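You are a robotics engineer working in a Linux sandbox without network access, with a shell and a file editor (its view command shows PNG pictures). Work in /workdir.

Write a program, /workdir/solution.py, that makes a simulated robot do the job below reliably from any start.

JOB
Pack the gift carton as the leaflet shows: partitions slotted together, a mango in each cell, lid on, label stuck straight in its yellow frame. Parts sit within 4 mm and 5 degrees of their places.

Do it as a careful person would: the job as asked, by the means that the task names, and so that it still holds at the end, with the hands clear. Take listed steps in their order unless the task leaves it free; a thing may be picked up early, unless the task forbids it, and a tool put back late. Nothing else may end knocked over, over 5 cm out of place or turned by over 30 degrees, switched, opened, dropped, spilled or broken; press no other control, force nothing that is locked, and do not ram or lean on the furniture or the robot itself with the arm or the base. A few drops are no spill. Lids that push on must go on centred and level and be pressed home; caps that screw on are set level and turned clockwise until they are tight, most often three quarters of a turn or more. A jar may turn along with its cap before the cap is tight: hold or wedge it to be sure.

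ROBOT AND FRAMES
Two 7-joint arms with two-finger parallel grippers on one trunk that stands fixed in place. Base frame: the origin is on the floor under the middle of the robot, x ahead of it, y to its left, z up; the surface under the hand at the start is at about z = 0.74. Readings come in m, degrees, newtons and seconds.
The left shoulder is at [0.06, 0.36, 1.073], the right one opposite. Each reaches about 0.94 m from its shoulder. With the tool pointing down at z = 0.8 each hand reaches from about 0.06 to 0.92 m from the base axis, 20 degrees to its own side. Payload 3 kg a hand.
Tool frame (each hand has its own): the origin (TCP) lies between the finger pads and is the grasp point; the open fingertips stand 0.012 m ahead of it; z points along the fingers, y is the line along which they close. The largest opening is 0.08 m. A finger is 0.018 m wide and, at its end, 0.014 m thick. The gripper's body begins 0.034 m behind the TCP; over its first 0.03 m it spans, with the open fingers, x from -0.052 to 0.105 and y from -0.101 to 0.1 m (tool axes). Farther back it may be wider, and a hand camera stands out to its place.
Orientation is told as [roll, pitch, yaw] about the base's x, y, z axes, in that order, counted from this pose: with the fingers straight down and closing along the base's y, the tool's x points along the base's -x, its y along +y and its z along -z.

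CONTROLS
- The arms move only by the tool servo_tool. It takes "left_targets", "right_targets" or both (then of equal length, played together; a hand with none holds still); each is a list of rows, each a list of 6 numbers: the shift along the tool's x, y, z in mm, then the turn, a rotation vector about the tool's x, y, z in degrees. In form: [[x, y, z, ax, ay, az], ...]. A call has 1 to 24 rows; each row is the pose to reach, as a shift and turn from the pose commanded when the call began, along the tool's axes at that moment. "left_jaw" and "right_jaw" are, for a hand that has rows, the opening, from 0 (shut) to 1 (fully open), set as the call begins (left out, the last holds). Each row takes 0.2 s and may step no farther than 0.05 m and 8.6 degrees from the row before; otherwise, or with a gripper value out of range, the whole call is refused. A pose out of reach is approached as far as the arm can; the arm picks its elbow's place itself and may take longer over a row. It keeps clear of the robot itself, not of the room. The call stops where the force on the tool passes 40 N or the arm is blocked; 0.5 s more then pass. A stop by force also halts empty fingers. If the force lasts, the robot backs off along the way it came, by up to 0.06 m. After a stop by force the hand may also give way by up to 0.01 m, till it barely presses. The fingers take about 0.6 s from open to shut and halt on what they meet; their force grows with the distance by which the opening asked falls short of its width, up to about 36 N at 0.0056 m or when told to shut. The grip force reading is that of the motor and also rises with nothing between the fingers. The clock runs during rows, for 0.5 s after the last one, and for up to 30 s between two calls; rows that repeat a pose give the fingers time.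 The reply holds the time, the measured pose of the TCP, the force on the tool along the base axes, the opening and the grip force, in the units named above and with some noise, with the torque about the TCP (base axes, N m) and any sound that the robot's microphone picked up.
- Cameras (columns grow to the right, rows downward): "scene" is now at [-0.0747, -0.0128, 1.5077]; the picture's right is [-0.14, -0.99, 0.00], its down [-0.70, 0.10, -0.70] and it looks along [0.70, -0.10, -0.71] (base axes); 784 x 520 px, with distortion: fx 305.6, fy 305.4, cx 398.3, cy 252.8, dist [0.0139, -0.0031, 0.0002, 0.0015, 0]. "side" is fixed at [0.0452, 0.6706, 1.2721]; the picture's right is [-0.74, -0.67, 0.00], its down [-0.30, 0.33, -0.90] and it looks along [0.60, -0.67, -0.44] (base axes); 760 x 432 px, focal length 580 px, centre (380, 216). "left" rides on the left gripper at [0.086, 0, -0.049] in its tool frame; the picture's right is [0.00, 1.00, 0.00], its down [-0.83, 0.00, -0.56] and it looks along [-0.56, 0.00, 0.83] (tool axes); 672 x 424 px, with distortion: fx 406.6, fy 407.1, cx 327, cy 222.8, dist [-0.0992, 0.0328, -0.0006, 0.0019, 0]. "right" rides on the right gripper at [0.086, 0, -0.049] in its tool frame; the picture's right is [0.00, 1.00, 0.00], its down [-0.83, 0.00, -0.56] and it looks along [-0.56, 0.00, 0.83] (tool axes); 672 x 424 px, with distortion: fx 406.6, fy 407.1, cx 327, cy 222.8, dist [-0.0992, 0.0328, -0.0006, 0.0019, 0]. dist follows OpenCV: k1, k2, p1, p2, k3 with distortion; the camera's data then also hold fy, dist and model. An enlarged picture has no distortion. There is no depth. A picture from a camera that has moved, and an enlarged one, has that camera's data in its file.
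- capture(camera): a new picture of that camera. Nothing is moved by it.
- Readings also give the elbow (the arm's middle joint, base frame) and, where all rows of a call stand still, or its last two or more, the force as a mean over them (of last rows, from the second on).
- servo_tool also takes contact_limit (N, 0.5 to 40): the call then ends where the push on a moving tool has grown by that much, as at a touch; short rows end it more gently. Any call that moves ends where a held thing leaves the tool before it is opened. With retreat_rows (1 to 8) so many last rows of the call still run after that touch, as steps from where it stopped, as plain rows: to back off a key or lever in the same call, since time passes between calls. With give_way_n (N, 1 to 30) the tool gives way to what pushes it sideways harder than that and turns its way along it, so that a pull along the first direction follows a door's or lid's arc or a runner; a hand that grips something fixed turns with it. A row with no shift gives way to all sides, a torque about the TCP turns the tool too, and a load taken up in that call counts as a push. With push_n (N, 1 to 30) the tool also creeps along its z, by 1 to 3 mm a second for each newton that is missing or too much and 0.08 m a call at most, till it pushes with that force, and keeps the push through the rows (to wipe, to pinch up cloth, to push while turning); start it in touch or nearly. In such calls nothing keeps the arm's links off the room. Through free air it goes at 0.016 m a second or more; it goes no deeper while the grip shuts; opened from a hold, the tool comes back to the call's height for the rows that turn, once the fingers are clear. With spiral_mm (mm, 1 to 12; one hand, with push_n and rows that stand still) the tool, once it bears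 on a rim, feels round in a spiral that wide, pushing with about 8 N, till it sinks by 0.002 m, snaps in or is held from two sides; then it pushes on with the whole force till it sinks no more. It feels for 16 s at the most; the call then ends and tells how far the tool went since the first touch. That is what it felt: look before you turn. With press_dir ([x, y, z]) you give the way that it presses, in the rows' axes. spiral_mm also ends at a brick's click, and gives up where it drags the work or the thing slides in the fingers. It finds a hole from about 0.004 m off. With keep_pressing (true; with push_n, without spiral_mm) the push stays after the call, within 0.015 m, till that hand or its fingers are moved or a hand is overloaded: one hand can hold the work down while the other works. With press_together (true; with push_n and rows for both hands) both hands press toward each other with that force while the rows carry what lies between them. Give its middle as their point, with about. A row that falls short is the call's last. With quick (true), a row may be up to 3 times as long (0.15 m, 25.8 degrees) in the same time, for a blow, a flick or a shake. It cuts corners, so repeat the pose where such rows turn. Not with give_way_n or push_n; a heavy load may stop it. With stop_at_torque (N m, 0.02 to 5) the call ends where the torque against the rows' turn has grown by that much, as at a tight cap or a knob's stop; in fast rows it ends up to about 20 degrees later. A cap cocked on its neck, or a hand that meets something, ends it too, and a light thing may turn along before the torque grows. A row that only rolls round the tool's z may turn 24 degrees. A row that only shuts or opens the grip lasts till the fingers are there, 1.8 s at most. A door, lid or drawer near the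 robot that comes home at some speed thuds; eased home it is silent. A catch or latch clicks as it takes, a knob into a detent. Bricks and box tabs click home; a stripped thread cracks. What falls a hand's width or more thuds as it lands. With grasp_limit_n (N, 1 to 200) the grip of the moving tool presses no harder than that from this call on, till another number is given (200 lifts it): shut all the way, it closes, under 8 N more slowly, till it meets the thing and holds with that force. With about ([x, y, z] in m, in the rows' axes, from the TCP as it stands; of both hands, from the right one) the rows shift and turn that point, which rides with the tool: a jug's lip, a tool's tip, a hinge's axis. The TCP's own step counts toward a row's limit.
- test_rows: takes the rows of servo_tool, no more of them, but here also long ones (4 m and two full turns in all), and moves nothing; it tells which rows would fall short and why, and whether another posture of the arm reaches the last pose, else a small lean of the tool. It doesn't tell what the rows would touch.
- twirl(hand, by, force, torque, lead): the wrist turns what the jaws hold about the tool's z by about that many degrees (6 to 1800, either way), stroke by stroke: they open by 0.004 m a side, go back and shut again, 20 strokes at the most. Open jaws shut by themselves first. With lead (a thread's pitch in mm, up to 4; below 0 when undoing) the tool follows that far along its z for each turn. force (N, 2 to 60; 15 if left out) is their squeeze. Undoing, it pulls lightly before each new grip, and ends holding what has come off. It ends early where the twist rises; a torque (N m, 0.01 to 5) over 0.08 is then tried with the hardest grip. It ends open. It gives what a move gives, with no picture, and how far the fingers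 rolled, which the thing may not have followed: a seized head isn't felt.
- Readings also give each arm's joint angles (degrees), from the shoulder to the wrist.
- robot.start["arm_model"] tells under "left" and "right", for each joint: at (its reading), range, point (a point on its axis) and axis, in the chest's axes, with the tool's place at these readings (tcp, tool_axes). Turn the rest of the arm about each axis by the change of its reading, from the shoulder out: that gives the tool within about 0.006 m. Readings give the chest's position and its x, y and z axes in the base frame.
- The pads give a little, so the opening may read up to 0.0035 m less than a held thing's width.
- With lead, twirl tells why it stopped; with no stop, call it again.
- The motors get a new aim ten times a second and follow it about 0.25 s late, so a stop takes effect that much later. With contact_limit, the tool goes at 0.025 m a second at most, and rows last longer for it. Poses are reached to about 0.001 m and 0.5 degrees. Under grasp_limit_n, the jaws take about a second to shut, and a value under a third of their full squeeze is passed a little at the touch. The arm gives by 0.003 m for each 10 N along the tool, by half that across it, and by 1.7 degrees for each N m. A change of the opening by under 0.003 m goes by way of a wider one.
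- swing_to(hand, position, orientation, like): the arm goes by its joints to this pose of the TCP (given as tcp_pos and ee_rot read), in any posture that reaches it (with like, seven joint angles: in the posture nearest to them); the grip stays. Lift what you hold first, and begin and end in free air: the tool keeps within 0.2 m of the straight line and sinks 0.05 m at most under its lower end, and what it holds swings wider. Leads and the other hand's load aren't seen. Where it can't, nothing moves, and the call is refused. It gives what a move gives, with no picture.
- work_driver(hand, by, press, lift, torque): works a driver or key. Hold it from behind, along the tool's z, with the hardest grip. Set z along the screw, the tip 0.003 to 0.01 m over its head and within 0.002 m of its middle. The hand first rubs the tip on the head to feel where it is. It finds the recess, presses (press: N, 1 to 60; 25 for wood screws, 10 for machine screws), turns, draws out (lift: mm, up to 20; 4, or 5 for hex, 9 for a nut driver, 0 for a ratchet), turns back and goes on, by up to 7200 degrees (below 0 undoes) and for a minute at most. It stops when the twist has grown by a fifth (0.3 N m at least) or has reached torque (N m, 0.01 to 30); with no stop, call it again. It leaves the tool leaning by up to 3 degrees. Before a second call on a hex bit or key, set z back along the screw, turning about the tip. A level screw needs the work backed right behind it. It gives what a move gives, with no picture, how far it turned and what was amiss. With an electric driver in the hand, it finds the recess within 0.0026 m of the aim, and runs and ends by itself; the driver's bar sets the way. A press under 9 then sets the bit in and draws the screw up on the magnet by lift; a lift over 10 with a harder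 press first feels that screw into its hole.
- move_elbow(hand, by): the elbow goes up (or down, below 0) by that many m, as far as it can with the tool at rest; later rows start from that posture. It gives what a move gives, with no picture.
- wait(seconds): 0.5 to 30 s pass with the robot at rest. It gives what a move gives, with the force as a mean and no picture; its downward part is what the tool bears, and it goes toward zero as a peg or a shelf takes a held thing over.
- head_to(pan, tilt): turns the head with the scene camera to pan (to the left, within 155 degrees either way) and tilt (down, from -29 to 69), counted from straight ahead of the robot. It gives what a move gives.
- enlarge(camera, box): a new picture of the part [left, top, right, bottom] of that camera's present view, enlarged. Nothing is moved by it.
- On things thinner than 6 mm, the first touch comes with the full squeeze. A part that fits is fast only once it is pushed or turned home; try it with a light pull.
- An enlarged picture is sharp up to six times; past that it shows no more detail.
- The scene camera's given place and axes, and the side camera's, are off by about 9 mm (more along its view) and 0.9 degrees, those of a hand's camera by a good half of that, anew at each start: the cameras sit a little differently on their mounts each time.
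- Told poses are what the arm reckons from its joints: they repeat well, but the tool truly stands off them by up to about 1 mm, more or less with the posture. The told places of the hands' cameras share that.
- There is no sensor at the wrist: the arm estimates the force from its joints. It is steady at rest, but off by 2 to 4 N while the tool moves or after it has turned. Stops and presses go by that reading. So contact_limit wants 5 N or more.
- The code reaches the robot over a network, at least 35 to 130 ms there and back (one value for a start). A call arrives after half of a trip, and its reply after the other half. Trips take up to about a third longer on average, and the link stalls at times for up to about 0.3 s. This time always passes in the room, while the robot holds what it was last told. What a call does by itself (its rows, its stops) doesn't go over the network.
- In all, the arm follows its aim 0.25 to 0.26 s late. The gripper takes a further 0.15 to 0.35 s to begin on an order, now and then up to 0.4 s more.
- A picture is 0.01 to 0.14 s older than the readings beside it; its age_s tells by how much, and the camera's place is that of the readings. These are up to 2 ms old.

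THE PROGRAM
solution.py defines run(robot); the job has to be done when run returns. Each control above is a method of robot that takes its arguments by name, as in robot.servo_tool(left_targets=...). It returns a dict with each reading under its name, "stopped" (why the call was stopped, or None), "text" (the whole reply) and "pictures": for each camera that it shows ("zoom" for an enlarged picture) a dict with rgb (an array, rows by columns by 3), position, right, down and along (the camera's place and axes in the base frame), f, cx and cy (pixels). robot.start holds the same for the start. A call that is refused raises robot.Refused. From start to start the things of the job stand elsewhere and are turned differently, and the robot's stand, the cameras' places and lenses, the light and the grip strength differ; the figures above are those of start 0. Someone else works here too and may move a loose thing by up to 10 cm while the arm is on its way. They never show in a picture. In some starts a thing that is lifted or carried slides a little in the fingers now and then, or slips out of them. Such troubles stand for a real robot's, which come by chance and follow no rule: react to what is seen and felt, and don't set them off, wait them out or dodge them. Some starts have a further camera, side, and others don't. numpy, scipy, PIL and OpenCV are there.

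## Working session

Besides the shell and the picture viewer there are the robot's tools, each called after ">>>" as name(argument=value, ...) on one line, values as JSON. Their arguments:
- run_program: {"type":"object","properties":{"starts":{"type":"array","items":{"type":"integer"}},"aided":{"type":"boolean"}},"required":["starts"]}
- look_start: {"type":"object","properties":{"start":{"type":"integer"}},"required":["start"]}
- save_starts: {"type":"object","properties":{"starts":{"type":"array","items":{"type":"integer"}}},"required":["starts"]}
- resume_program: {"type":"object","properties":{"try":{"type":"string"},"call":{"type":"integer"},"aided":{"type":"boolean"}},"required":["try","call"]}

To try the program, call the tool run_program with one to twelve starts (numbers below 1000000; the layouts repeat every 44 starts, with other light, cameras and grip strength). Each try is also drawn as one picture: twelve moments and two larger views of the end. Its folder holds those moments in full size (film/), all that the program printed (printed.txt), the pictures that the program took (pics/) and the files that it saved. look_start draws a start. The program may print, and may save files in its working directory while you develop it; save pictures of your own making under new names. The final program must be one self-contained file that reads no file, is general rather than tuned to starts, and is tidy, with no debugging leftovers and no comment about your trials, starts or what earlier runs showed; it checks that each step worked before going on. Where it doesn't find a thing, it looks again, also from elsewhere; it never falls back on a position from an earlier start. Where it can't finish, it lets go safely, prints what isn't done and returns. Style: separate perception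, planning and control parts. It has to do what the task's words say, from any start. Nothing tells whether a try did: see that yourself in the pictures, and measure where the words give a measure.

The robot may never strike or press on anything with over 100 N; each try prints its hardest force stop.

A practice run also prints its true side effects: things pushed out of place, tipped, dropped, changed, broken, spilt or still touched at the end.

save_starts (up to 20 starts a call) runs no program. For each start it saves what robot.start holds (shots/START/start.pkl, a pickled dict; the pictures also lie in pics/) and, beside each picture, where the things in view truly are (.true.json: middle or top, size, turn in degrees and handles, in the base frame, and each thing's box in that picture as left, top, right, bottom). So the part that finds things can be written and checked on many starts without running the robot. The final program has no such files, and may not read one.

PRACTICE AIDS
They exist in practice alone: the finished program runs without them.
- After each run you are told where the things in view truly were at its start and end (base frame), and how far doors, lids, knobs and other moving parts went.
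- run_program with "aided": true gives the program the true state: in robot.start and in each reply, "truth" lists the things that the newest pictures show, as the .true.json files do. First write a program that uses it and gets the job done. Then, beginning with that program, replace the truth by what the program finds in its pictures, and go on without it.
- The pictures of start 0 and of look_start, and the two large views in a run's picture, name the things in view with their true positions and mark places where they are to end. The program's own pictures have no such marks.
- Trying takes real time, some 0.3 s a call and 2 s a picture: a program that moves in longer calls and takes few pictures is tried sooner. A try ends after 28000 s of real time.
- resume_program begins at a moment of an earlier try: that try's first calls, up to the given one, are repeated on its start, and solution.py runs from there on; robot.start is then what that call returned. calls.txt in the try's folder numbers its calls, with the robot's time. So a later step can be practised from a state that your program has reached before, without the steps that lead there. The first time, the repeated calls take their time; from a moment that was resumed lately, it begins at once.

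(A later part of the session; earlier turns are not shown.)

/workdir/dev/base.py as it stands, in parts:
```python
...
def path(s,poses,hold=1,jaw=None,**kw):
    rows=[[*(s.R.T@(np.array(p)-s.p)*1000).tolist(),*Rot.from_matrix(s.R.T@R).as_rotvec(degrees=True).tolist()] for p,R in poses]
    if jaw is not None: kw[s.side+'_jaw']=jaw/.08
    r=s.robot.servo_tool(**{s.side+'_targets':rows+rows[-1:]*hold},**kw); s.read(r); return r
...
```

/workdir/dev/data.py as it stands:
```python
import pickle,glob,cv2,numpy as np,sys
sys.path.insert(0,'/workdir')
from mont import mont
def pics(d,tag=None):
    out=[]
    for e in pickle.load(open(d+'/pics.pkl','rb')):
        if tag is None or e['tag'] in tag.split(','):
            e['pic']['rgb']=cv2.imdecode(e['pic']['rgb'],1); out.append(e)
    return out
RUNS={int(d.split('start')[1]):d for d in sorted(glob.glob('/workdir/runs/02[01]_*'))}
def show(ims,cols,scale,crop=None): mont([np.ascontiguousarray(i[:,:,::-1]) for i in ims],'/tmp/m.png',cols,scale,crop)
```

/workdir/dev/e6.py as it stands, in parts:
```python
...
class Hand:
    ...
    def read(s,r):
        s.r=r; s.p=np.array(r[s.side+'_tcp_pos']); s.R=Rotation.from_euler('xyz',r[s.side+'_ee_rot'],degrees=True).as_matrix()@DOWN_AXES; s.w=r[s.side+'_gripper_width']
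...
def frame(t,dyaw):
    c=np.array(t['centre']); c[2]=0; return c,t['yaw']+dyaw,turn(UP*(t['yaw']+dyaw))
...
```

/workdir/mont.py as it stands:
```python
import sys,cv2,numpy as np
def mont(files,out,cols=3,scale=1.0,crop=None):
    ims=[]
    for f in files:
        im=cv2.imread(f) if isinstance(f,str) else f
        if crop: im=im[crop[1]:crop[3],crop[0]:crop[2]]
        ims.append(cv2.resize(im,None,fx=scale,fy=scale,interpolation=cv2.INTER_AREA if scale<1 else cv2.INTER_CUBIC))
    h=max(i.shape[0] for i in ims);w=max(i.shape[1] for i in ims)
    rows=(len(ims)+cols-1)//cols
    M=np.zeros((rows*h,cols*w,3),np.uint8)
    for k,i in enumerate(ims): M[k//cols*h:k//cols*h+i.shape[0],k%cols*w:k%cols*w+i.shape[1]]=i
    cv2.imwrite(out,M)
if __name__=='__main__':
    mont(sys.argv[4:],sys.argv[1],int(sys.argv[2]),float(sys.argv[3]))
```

View /tmp/m.png

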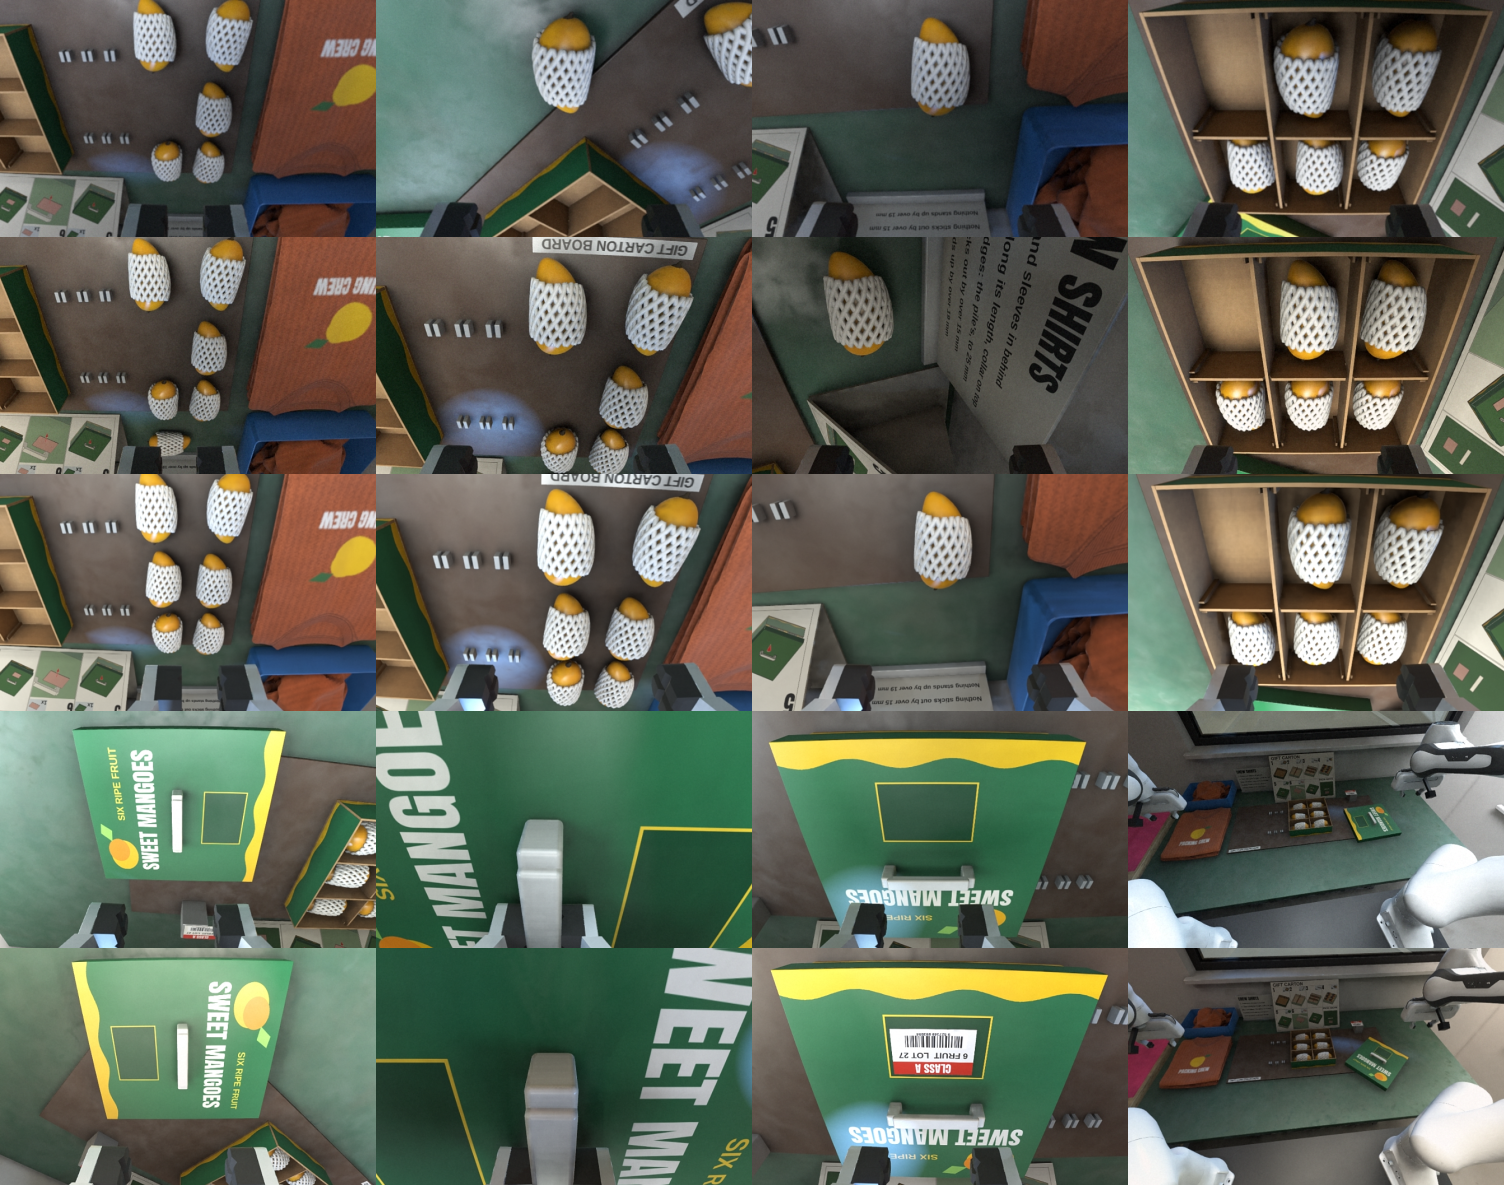

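```bash
mkdir -p /workdir/src; cd /workdir; cat > src/a_head.py <<'E'
"""Packs the gift carton: partitions, six mangoes, lid, label.

The file has four parts: the measures of the things, perception (pictures in, poses out),
planning (poses in, tool poses out) and control (the only part that talks to the robot).
Lengths are in metres and angles in degrees unless a name says otherwise.
"""
import copy
import itertools
import math
from typing import NamedTuple

import cv2
import numpy as np
from scipy import ndimage
from scipy.optimize import least_squares
from scipy.spatial.transform import Rotation

# ======================================================================================
# Measures of the things and of the robot
# ======================================================================================

TABLE_Z = 0.740
BOARD_Z = 0.748

CARTON_SIZE = (0.252, 0.237)    # outer rim; x runs along the two-slot partition
RIM_Z = 0.810
FLOOR_Z = 0.752
CELLS = [(x, y) for x in (0.083, 0.0, -0.083) for y in (-0.058, 0.058)]

TWO_SLOT, ONE_SLOT = 0.244, 0.229    # lengths of the partitions
PARTITION_HEIGHT = 0.052
PARTITION_THICKNESS = 0.003
SLOT_OFFSET = 0.0415            # of each slot from the middle of the two-slot partition

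MANGO_SIZE = (0.098, 0.055)
MANGO_RISE = 0.025              # of its middle over what it lies on

LID_SIZE = (0.261, 0.246)       # x runs from the frame to the handle, y along the handle
LID_DEPTH = 0.029
FRAME_SIZE = (0.058, 0.084)     # middle of the yellow line
FRAME_OFFSET = -0.062           # along the lid's x

LABEL_SIZE = (0.044, 0.070)     # x points to the red band, y to the overhanging tab
LABEL_Z = 0.808                 # on its stand

FINGERTIP = 0.012               # ahead of the TCP
FULL_OPENING = 0.08
CAMERA_IN_TOOL = np.array([0.086, 0.0, -0.049])
SHOULDERS = {"left": np.array([0.06, 0.36, 1.073]), "right": np.array([0.06, -0.36, 1.073])}

X, Y, UP = np.eye(3)


def turn(vector):
    """Rotation matrix for a rotation vector in degrees."""
    return Rotation.from_rotvec(np.array(vector, float), degrees=True).as_matrix()


def wrap(angle, period=360.0):
    return (angle + period / 2) % period - period / 2


def unit(vector):
    return vector / np.linalg.norm(vector, axis=-1, keepdims=True)


def at_height(point, z):
    return np.array([point[0], point[1], z])


def apart(first, second):
    """Horizontal distance between two points."""
    return math.hypot(first[0] - second[0], first[1] - second[1])


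class Pose(NamedTuple):
    """A place and its axes (columns)."""
    at: np.ndarray
    axes: np.ndarray

    @classmethod
    def level(cls, at, yaw=0.0):
        return cls(np.array(at, float), turn(UP * yaw))

    @property
    def yaw(self):
        return math.degrees(math.atan2(self.axes[1, 0], self.axes[0, 0]))

    @property
    def tilt(self):
        return math.degrees(math.acos(min(1.0, abs(self.axes[2, 2]))))

    def point(self, local):
        return self.at + np.asarray(local, float) @ self.axes.T

    def local(self, point):
        return (np.asarray(point, float) - self.at) @ self.axes

    def then(self, other):
        return Pose(self.point(other.at), self.axes @ other.axes)

    def inverse(self):
        return Pose(self.local(np.zeros(3)), self.axes.T)

    def shifted(self, offset):
        return Pose(self.at + offset, self.axes)

    def nudged(self, change):
        """Moved by change[:3] (mm) and turned by change[3:] (degrees) in its own axes."""
        return self.then(Pose(np.asarray(change[:3], float) / 1000, turn(change[3:])))

E
cat > src/b_vision.py <<'E'

# ======================================================================================
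# Perception: pictures, edges and rectangles
# ======================================================================================

class View:
    """A picture and its camera; mount (mm, degrees) corrects the camera's told place."""

    def __init__(self, picture, mount=np.zeros(6)):
        self.rgb = np.asarray(picture["rgb"], np.float32)
        left, _, right = np.linalg.svd(
            np.array([picture["right"], picture["down"], picture["along"]], float).T)
        self.told = Pose(np.array(picture["position"], float), left @ right)
        self.camera = self.told.nudged(mount)
        self.focal = np.array([picture["f"], picture.get("fy", picture["f"])], float)
        self.centre = np.array([picture["cx"], picture["cy"]], float)
        self.distortion = np.array(picture.get("dist", np.zeros(5)), float)

    def mounted(self, mount):
        other = copy.copy(self)
        other.camera = self.told.nudged(mount)
        return other

    def project(self, points):
        """Pixels of base-frame points; those far outside the view land off the picture."""
        local = self.camera.local(points)
        x, y = np.moveaxis(np.clip(local[..., :2] / np.maximum(local[..., 2:], 1e-4), -1.2, 1.2), -1, 0)
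        k1, k2, p1, p2, k3 = self.distortion
        r2 = x * x + y * y
        radial = 1 + r2 * (k1 + r2 * (k2 + r2 * k3))
        bent = np.stack([x * radial + 2 * p1 * x * y + p2 * (r2 + 2 * x * x),
                         y * radial + 2 * p2 * x * y + p1 * (r2 + 2 * y * y)], -1)
        return bent * self.focal + self.centre

    def on_level(self, point, z):
        """Where the line of sight through a point meets the height z."""
        sight = point - self.camera.at
        return self.camera.at + sight * (z - self.camera.at[2]) / sight[2]

    def overhead(self, image, pose, half, cell):
        """The image redrawn on the pose's xy plane (rows along x); unseen cells are NaN."""
        xs, ys = (cell * np.arange(-round(h / cell), round(h / cell) + 1) for h in half)
        grid = np.stack([*np.meshgrid(xs, ys, indexing="ij"), np.zeros((len(xs), len(ys)))], -1)
        return sample(image, self.project(pose.point(grid)))

    @property
    def red(self):
        """Card and paper are much redder than the green print and the dark board."""
        return np.ascontiguousarray(self.rgb[..., 0])

    @property
    def yellow(self):
        red, green, blue = np.moveaxis(self.rgb, -1, 0)
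        return (np.minimum(red, green) - blue) / (green + 20)


def sample(image, pixels):
    pixels = pixels.astype(np.float32)
    return cv2.remap(image, pixels[..., 0], pixels[..., 1], cv2.INTER_LINEAR,
                     borderMode=cv2.BORDER_CONSTANT, borderValue=(math.nan,) * 3)


class Outline(NamedTuple):
    """Points on a thing's straight edges, in its own frame.

    With no line_width the edges are steps, brighter inside than outside; else they are
    the middles of bright lines of that width.
    """
    points: np.ndarray
    along: np.ndarray
    outward: np.ndarray
    line_width: float = 0.0

    @classmethod
    def of(cls, edges, spacing, line_width=0.0):
        """From (start, end, outward) triples."""
        rows = []
        for start, end, outward in np.array(edges, float):
            count = max(3, round(np.linalg.norm(end - start) / spacing))
            rows += [(start + (end - start) * share, unit(end - start), outward)
                     for share in np.linspace(0, 1, count + 2)[1:-1]]
        return cls(*np.moveaxis(np.array(rows), 1, 0), line_width)

    @classmethod
    def rectangle(cls, size, spacing, line_width=0.0, middle=(0.0, 0.0, 0.0)):
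        half = np.array([*size, 0.0]) / 2
        return cls.of([(middle + (out - side) * half, middle + (out + side) * half, out)
                       for out, side in ((X, Y), (-X, Y), (Y, X), (-Y, X))], spacing, line_width)


def trace_edges(view, outline, pose, reach):
    """Looks for the outline within reach pixels of where the pose puts it.

    Returns the pixels found, the edges' normals there, and masks of the points that are
    in the picture and of those at which an edge shows.
    """
    pixels = view.project(pose.point(outline.points))
    along = unit(view.project(pose.point(outline.points + 0.0005 * outline.along)) - pixels + 1e-9)
    normals = along[:, ::-1] * [1, -1]
    per_mm = np.sum((view.project(pose.point(outline.points + 0.001 * outline.outward)) - pixels) * normals, 1)
    normals *= np.where(per_mm < 0, -1, 1)[:, None]
    blur = max(1.0, 400 * outline.line_width * np.median(np.abs(per_mm)))
    steps = np.arange(-2 * round(reach + 3 * blur), 2 * round(reach + 3 * blur) + 1) / 2
    strip = pixels[:, None] + normals[:, None] * steps[:, None]
    profile = np.mean([sample(view.red, strip + k * along[:, None]) for k in (-2, -1, 0, 1, 2)], 0)
    in_view = np.isfinite(profile).all(1)
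    profile = np.nan_to_num(profile)
    order = 2 if outline.line_width else 1
    response = -ndimage.gaussian_filter1d(profile, 2 * blur, order=order, mode="nearest") * (2 * blur) ** order
    best = np.argmax(response * np.clip(1.5 - np.abs(steps) / reach, 0, 1) * (np.abs(steps) <= reach), 1)
    best = np.clip(best, 1, len(steps) - 2)
    before, peak, after = (response[np.arange(len(best)), best + k] for k in (-1, 0, 1))
    shows = in_view & (peak >= np.maximum(before, after)) & (peak > 0.6 + 0.03 * profile.mean(1))
    offsets = steps[best] + 0.25 * (after - before) / np.maximum(2 * peak - before - after, 1e-6)
    return pixels + normals * offsets[:, None], normals, in_view, shows


def fit_edges(arrange, spread, reaches=(8, 4, 2)):
    """Finds the change of parameters that best lays outlines on the edges in pictures.

    arrange(change) lists (view, outline, pose) triples; spread is each parameter's prior
    uncertainty, 0 for a fixed one. Returns the change and, for each triple, the share of
    its visible points that lie on an edge.
    """
    spread = np.array(spread, float)
    free = spread > 0

    def expand(values):
        change = np.zeros(len(spread))
        change[free] = values[:-1]
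        return change

    def misses(values, traces):
        # The last value is how far blur makes bright things swell, in pixels.
        return [np.sum((view.project(pose.point(outline.points)) - found) * normals, 1)[shows]
                + (0.0 if outline.line_width else values[-1])
                for (view, outline, pose), (found, normals, _, shows) in zip(arrange(expand(values)), traces)]

    def costs(values, traces, scale):
        miss = np.concatenate(misses(values, traces)) / scale
        return np.r_[np.sign(miss) * np.sqrt(np.log1p(miss ** 2)), values / np.r_[spread[free], 0.15]]

    values = np.zeros(free.sum() + 1)
    for reach in reaches:
        traces = [trace_edges(*triple, reach) for triple in arrange(expand(values))]
        values = least_squares(costs, values, args=(traces, reach / 4), max_nfev=20).x
    support = [np.sum(np.abs(miss) < 1.0) / max(trace[2].sum(), len(trace[2]) / 3)
               for miss, trace in zip(misses(values, traces), traces)]
    return expand(values), support


def fit_pose(views, outline, pose, spread, reaches=(8, 4, 2)):
    """The pose refined on the views, and its support in the worst of them."""
    change, support = fit_edges(lambda change: [(view, outline, pose.nudged(change)) for view in views],
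                                spread, reaches)
    return pose.nudged(change), min(support)


def find_rectangle(view, image, size, near, radius, yaws, cell, contrast, line=False):
    """Searches the level of near, within radius, for a bright rectangle or its drawn border.

    Returns the best pose and a score from 0 to 1.
    """
    half = np.round(np.array(size) / 2 / cell).astype(int)
    span = radius + math.hypot(*size) / 2
    top = view.overhead(cv2.GaussianBlur(image, (0, 0), 0.7), Pose.level(near), (span, span), cell)
    middle = len(top) // 2
    steps = np.arange(len(top)) - middle
    within = np.hypot(*np.meshgrid(steps, steps)) * cell <= radius
    best = (0.0, Pose.level(near))
    for yaw in yaws:
        turned = cv2.warpAffine(top, cv2.getRotationMatrix2D((middle, middle), -yaw, 1), top.shape,
                                borderValue=math.nan)
        score = np.zeros_like(turned)
        for axis, side in itertools.product((0, 1), (1, -1)):
            inner, outer = np.roll(turned, side, axis), np.roll(turned, -side, axis)
            if line:
                edge = turned - np.maximum(np.roll(inner, side, axis), np.roll(outer, -side, axis))
            else:
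                edge = inner - outer
            edge = ndimage.uniform_filter1d(np.nan_to_num(edge), 5, 1 - axis)
            edge = ndimage.maximum_filter1d(np.clip(edge / contrast, 0, 1), 3, axis)
            edge = ndimage.uniform_filter1d(edge, 2 * half[1 - axis] + 1, 1 - axis)
            score += np.roll(np.sqrt(np.maximum(edge, 0)), -side * half[axis], axis) / 4
        score = cv2.blur(score, (3, 3)) ** 2 * within
        row, column = np.unravel_index(np.argmax(score), score.shape)
        if score[row, column] > best[0]:
            place = Pose.level(near, yaw).point([(row - middle) * cell, (column - middle) * cell, 0])
            best = (float(score[row, column]), Pose.level(place, yaw))
    return best[1], best[0]


# ======================================================================================
# Perception: the things
# ======================================================================================

RIM = Outline.rectangle(CARTON_SIZE, 0.006)
FRAME = Outline.rectangle(FRAME_SIZE, 0.003, 0.002, FRAME_OFFSET * X)
LABEL = Outline.rectangle(LABEL_SIZE, 0.002)
ON_LEVEL = (10, 10, 0, 0, 0, 5)     # spread of a pose that can only slide and turn on its level


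def find_carton(view, near, radius=0.15, calibrated=True):
    """Pose of the rim's middle, or None."""
    rough, score = find_rectangle(view, np.log(view.red + 10), CARTON_SIZE, at_height(near, RIM_Z),
                                  radius, np.arange(-45, 45, 1.5), 0.0025, 0.3)
    pose, support = fit_pose([view], RIM, rough, ON_LEVEL if calibrated else (10, 10, 8, 1, 1, 5))
    return pose if support > 0.55 else None


def recheck_carton(view, carton):
    """Follows the carton from where it was last seen; None if it is not in this view."""
    pose, support = fit_pose([view], RIM, carton, ON_LEVEL)
    return pose if support > 0.65 else find_carton(view, carton.at)


def calibrate_mount(views):
    """The hand camera's true mount, from (view, rough carton pose) pairs taken at several yaws."""
    start = Pose.level(at_height(np.mean([pose.at for _, pose in views], 0), RIM_Z), views[0][1].yaw)
    seen = [view.project(pose.point(RIM.points)) for view, pose in views]
    spread = np.r_[[6] * 3, [0.8] * 3, ON_LEVEL]

    def arrange(change):
        return [(view.mounted(change[:6]), RIM, start.nudged(change[6:])) for view, _ in views]

    def costs(scaled):
        return np.concatenate([scaled] + [(view.project(pose.point(RIM.points)) - pixels)[::10].ravel()
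                                          for (view, _, pose), pixels in zip(arrange(scaled * spread), seen)])

    rough = least_squares(costs, np.zeros(12)).x * spread
    change, support = fit_edges(lambda change: arrange(rough + change), spread, (4, 2, 2))
    change += rough
    return (change[:6], start.nudged(change[6:])) if min(support) > 0.6 else None

E
cat > dev/t1.py <<'E'
import sys,time; sys.path.insert(0,'/workdir/dev')
from data import *
for f in ('a_head','b_vision'): exec(open(f'/workdir/src/{f}.py').read())
np.set_printoptions(precision=2,suppress=True,linewidth=200)
M={}
for s,d in RUNS.items():
    P=pics(d); c=np.array([t for t in P[0]['truth'] if t['name']=='gift carton'][0]['centre'])
    for cam in('right','left'):
        vs=[]; t0=time.time()
        for e in P:
            if e['tag']=='cal' and e['cam']==cam:
                v=View(e['pic']); p=find_carton(v,c+[.05,-.06,0],calibrated=False); vs.append((v,p))
        if any(p is None for v,p in vs): print(s,cam,'not found',[p is None for v,p in vs]); continue
        r=calibrate_mount(vs)
        if r is None: print(s,cam,'fail'); continue
        m,p=r; M[s,cam]=m
        print(s,cam,m,'err',(p.at-c)[:2]*1000,round(p.yaw,2),np.array([fit_pose([v.mounted(m)],RIM,p,ON_LEVEL)[1] for v,_ in vs]),round(time.time()-t0,1))
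pickle.dump(M,open('/workdir/dev/mounts.pkl','wb'))
E
python3 dev/t1.py
```

```text
5 right [  0.59  -1.65 -10.09  -0.18   0.07   0.  ] err [-1.31 -1.29] 0.34 [1. 1. 1.] 1.7
5 left fail
0 right [ 7.35  1.47 -6.75 -0.11 -0.13  0.26] err [1.28 0.3 ] -0.63 [1. 1. 1.] 1.6
0 left [ 1.31  0.77 -4.82  0.09  0.23 -1.04] err [-0.24  0.1 ] 0.57 [1.   1.   0.98] 1.7
1 right [-0.92  2.85  1.07 -0.16  0.22 -0.17] err [-0.62  0.6 ] 0.14 [1. 1. 1.] 1.6
1 left [-0.04  4.59  5.84 -0.63  0.25 -0.03] err [0.32 1.03] 0.52 [1. 1. 1.] 1.6
11 right fail
11 left fail
15 right fail
15 left [-6.    3.88  2.2  -0.41 -0.07  0.12] err [-0.18 -0.33] -0.13 [1.   1.   0.97] 1.6
2 right [ 1.79 -1.36 -9.26 -0.19  0.    0.68] err [-0.84 -0.06] -0.22 [1. 1. 1.] 1.7
2 left [ 1.78  4.75  4.08 -0.04 -0.01 -0.81] err [2.21 1.32] 0.4 [1.   1.   0.83] 2.1
24 right [-2.13 -5.93 -7.82  0.04  0.1   0.06] err [-0.22  0.32] -0.57 [1. 1. 1.] 1.8
24 left [ 3.66 -2.2  -3.32 -0.28  0.13 -0.51] err [ 0.25 -0.96] 0.09 [1.   1.   0.97] 1.6
3 right fail
3 left fail
4 right [ 2.58  6.37 -2.91 -0.21  0.37 -0.18] err [ 0.02 -0.04] -0.18 [1.   1.   0.99] 1.6
4 left fail
6 right [ 1.12  2.13  4.98 -0.31  0.23 -0.73] err [ 0.01 -0.68] 0.33 [1. 1. 1.] 1.6
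6 left [ 0.06 -0.27 -4.45 -1.1  -0.01 -0.04] err [ 0.3  -0.33] 0.09 [1. 1. 1.] 1.7
7 right [2.86 3.88 1.87 0.19 0.19 0.52] err [ 0.26 -0.84] -0.59 [1. 1. 1.] 1.6
7 left [ 3.3   3.23 -5.27 -0.04 -0.12 -0.55] err [ 0.05 -0.06] 0.17 [1.   1.   0.99] 1.6
```

```bash
cd /workdir; cat >> dev/data.py <<'E'
np.set_printoptions(precision=2,suppress=True,linewidth=200)
def tr(e,name,near=None):
    ts=[t for t in e['truth'] if (t['name']==name if name=='gift carton' else name in t['name'])]
    if near is not None: ts.sort(key=lambda t:np.linalg.norm(np.array(t['centre'])[:2]-np.array(near)[:2]))
    return ts[0] if ts else None
def draw(v,pts,col=(255,0,255),im=None):
    im=v.rgb.astype(np.uint8).copy() if im is None else im
    for u in v.project(pts): cv2.circle(im,(int(u[0]*16),int(u[1]*16)),12,col,-1,cv2.LINE_AA,4)
    return im
E
cat > dev/t2.py <<'E'
import sys,time; sys.path.insert(0,'/workdir/dev')
from data import *
for f in ('a_head','b_vision'): exec(open(f'/workdir/src/{f}.py').read())
ims=[]
for s,cam in ((5,'left'),(11,'right'),(3,'right')):
    P=pics(RUNS[s]); c=np.array(tr(P[0],'gift carton')['centre'])
    for e in P:
        if e['tag']=='cal' and e['cam']==cam:
            v=View(e['pic']); r,sc=find_rectangle(v,np.log(v.red+10),CARTON_SIZE,at_height(c,RIM_Z),.15,np.arange(-45,45,1.5),.0025,.3)
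            p,su=fit_pose([v],RIM,r,(10,10,8,1,1,5)); print(s,(r.at-c)*1000,r.yaw,round(sc,2),(p.at-c)*1000,round(p.yaw,2),su)
            ims.append(draw(v,p.point(RIM.points),(0,255,255),draw(v,r.point(RIM.points))))
show(ims,3,.7)
E
python3 dev/t2.py
```

```text
5 [ 0.07 -2.5  31.  ] 1.5000000000000002 0.69 [ 0.62  1.76 34.99] -0.15 1.0
5 [ 0.  0. 31.] -1.5000000000000002 0.77 [-2.84  1.28 34.58] -0.2 1.0
5 [ 0.   7.5 31. ] 0.0 0.67 [-2.92 -0.81 34.67] -0.08 0.7619047619047619
11 [25.   2.5 31. ] 0.0 0.78 [23.   -2.3  33.23] 0.06 0.7682926829268293
11 [ 0.07 -2.5  31.  ] 1.5000000000000002 0.73 [-3.54 -2.85 36.03] 0.0 1.0
11 [ 5. -5. 31.] 0.0 0.75 [ 7.16 -6.55 25.22] -0.59 0.673202614379085
3 [15. 10. 31.] 0.0 0.72 [14.88  5.78 31.98] 0.62 0.75
3 [ 5. 20. 31.] 0.0 0.75 [ 5.59 21.13 22.35] 0.53 0.6402439024390244
3 [17.5 -5.  31. ] 0.0 0.79 [17.86 -1.31 29.94] -1.19 0.6387096774193548
```

```bash
cd /workdir; python3 - <<'E'
s=open('src/b_vision.py').read()
a=s.index("def find_rectangle"); b=s.index("    middle = len(top) // 2")
s=s[:a]+'''def find_rectangle(view, image, size, near, radius, yaws, cell, contrast, thin=0.0):
    """Searches the level of near, within radius, for a rectangle brighter than its surround.

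    thin (0 to 1) is how much it counts that the border is also brighter than the inside.
    Returns the best pose and a score from 0 to 1.
    """
    half = np.round(np.array(size) / 2 / cell).astype(int)
    span = radius + math.hypot(*size) / 2
    blur = max(0.6, 0.35 * cell * view.focal[0] / np.linalg.norm(near - view.camera.at))
    top = view.overhead(cv2.GaussianBlur(image, (0, 0), blur), Pose.level(near), (span, span), cell)
'''+s[b:]
a=s.index("            inner, outer = np.roll"); b=s.index("            edge = ndimage.uniform_filter1d(edge, 2 * half")
s=s[:a]+'''            outer, inner = (ndimage.uniform_filter1d(np.nan_to_num(turned - np.roll(turned, shift, axis)),
                                                     5, 1 - axis) / contrast for shift in (-2 * side, 2 * side))
            edge = (1 - thin) * np.clip(outer, 0, 1) + thin * np.clip(np.minimum(outer, inner), 0, 1)
            edge = ndimage.maximum_filter1d(edge, 3, axis)
'''+s[b:]
s=s.replace("""CARTON_SIZE, at_height(near, RIM_Z),
                                  radius, np.arange(-45, 45, 1.5), 0.0025, 0.3)""","""np.subtract(CARTON_SIZE, 0.003),
                                  at_height(near, RIM_Z), radius, np.arange(-45, 45, 1.5), 0.002, 0.25, 0.7)""")
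s=s.replace("support > 0.55","support > 0.7")
open('src/b_vision.py','w').write(s)
s=open('dev/t1.py').read()
s=s.replace("""        if any(p is None""","""        if cam=='left' and len(sys.argv)>1:
            v=View([e for e in P if e['tag']=='rack0'][0]['pic']); vs.append((v,fit_pose([v],RIM,vs[1][1],(10,10,8,1,1,5))[0]))
        if any(p is None""")
open('dev/t1.py','w').write(s)
E
python3 dev/t1.py 1
```

```text
5 right [  0.59  -1.65 -10.09  -0.18   0.07   0.  ] err [-1.31 -1.29] 0.34 [1. 1. 1.] 2.9
5 left [-2.72 -2.24  3.17 -0.32  0.26  0.03] err [-0.96 -0.11] -0.05 [0.93 1.   0.99 0.81] 3.1
0 right [ 7.35  1.47 -6.75 -0.11 -0.13  0.26] err [1.28 0.3 ] -0.63 [1. 1. 1.] 3.0
0 left [ 2.52  1.13 -4.65  0.14 -0.04 -0.34] err [-0.22 -0.01] -0.16 [1.   1.   0.97 0.82] 3.2
1 right [-0.92  2.85  1.07 -0.16  0.22 -0.17] err [-0.62  0.6 ] 0.14 [1. 1. 1.] 3.4
1 left [ 1.12  4.49  6.1  -0.64  0.03  0.24] err [0.33 0.99] 0.17 [1. 1. 1. 1.] 3.3
11 right [-2.4  -1.45  5.7  -0.21  0.64 -0.62] err [-0.47  0.06] 0.8 [1.   1.   0.99] 3.8
11 left [ 1.67 -2.06  5.37 -0.18  0.18  0.18] err [-0.2  -0.07] 0.1 [1.   1.   0.99 0.82] 4.0
15 right not found [False, False, True]
15 left [-6.23  3.91  1.9  -0.42 -0.02 -0.02] err [-0.18 -0.32] 0.0 [1.   1.   0.97 0.91] 3.2
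2 right [ 1.79 -1.36 -9.26 -0.19  0.    0.68] err [-0.84 -0.06] -0.22 [1. 1. 1.] 3.0
2 left [ 2.32  4.71  5.47  0.01 -0.1  -0.62] err [2.24 1.29] 0.18 [1.   1.   0.99 0.61] 3.2
24 right [-2.14 -5.93 -7.82  0.04  0.1   0.06] err [-0.22  0.32] -0.57 [1. 1. 1.] 3.0
24 left [ 4.45 -2.41 -3.39 -0.31  0.   -0.43] err [ 0.25 -0.98] -0.03 [1.   1.   0.97 0.88] 3.6
3 right [-6.6  -6.58  0.06  0.07 -0.29  0.35] err [-0.36 -0.88] 0.04 [1.   1.   0.99] 3.6
3 left [ 0.92 -0.39  7.31 -0.51 -0.6  -0.47] err [-0.27  1.2 ] 0.1 [0.98 1.   0.98 0.87] 3.6
4 right [ 2.58  6.37 -2.91 -0.21  0.37 -0.18] err [ 0.02 -0.04] -0.18 [1.   1.   0.99] 3.0
4 left [ 2.87 -2.25  1.72  0.25 -0.49 -0.11] err [-0.44 -1.34] -0.1 [1.   1.   0.98 1.  ] 3.2
6 right [ 1.12  2.13  4.98 -0.31  0.23 -0.73] err [ 0.01 -0.68] 0.33 [1. 1. 1.] 3.0
6 left not found [True, False, False, False]
7 right [2.86 3.88 1.87 0.19 0.19 0.52] err [ 0.26 -0.84] -0.59 [1. 1. 1.] 3.3
7 left [ 3.9   3.05 -5.62 -0.08 -0.22 -0.48] err [ 0.05 -0.07] 0.05 [1.   1.   0.99 1.  ] 3.5
```

```bash
cd /workdir; cat > dev/t2.py <<'E'
import sys,time; sys.path.insert(0,'/workdir/dev')
from data import *
for f in ('a_head','b_vision'): exec(open(f'/workdir/src/{f}.py').read())
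ims=[]
for s,cam,k in ((15,'right',2),(6,'left',0)):
    P=pics(RUNS[s]); c=np.array(tr(P[0],'gift carton')['centre'])
    e=[e for e in P if e['tag']=='cal' and e['cam']==cam][k]
    v=View(e['pic']); r,sc=find_rectangle(v,np.log(v.red+10),np.subtract(CARTON_SIZE,.003),at_height(c,RIM_Z),.15,np.arange(-45,45,1.5),.002,.25,.7)
    p,su=fit_pose([v],RIM,r,(10,10,8,1,1,5)); print(s,(r.at-c)*1000,r.yaw,round(sc,2),(p.at-c)*1000,round(p.yaw,2),su)
    ims.append(draw(v,p.point(RIM.points),(0,255,255),draw(v,r.point(RIM.points))))
show(ims,2,1)
E
python3 dev/t2.py
```

```text
15 [ 6. -6. 31.] 0.0 0.45 [ 8.15 -6.94 28.41] -1.06 0.6405228758169934
6 [ 0. 12. 31.] 0.0 0.68 [ 0.43 11.27 27.96] 0.16 0.6280487804878049
```

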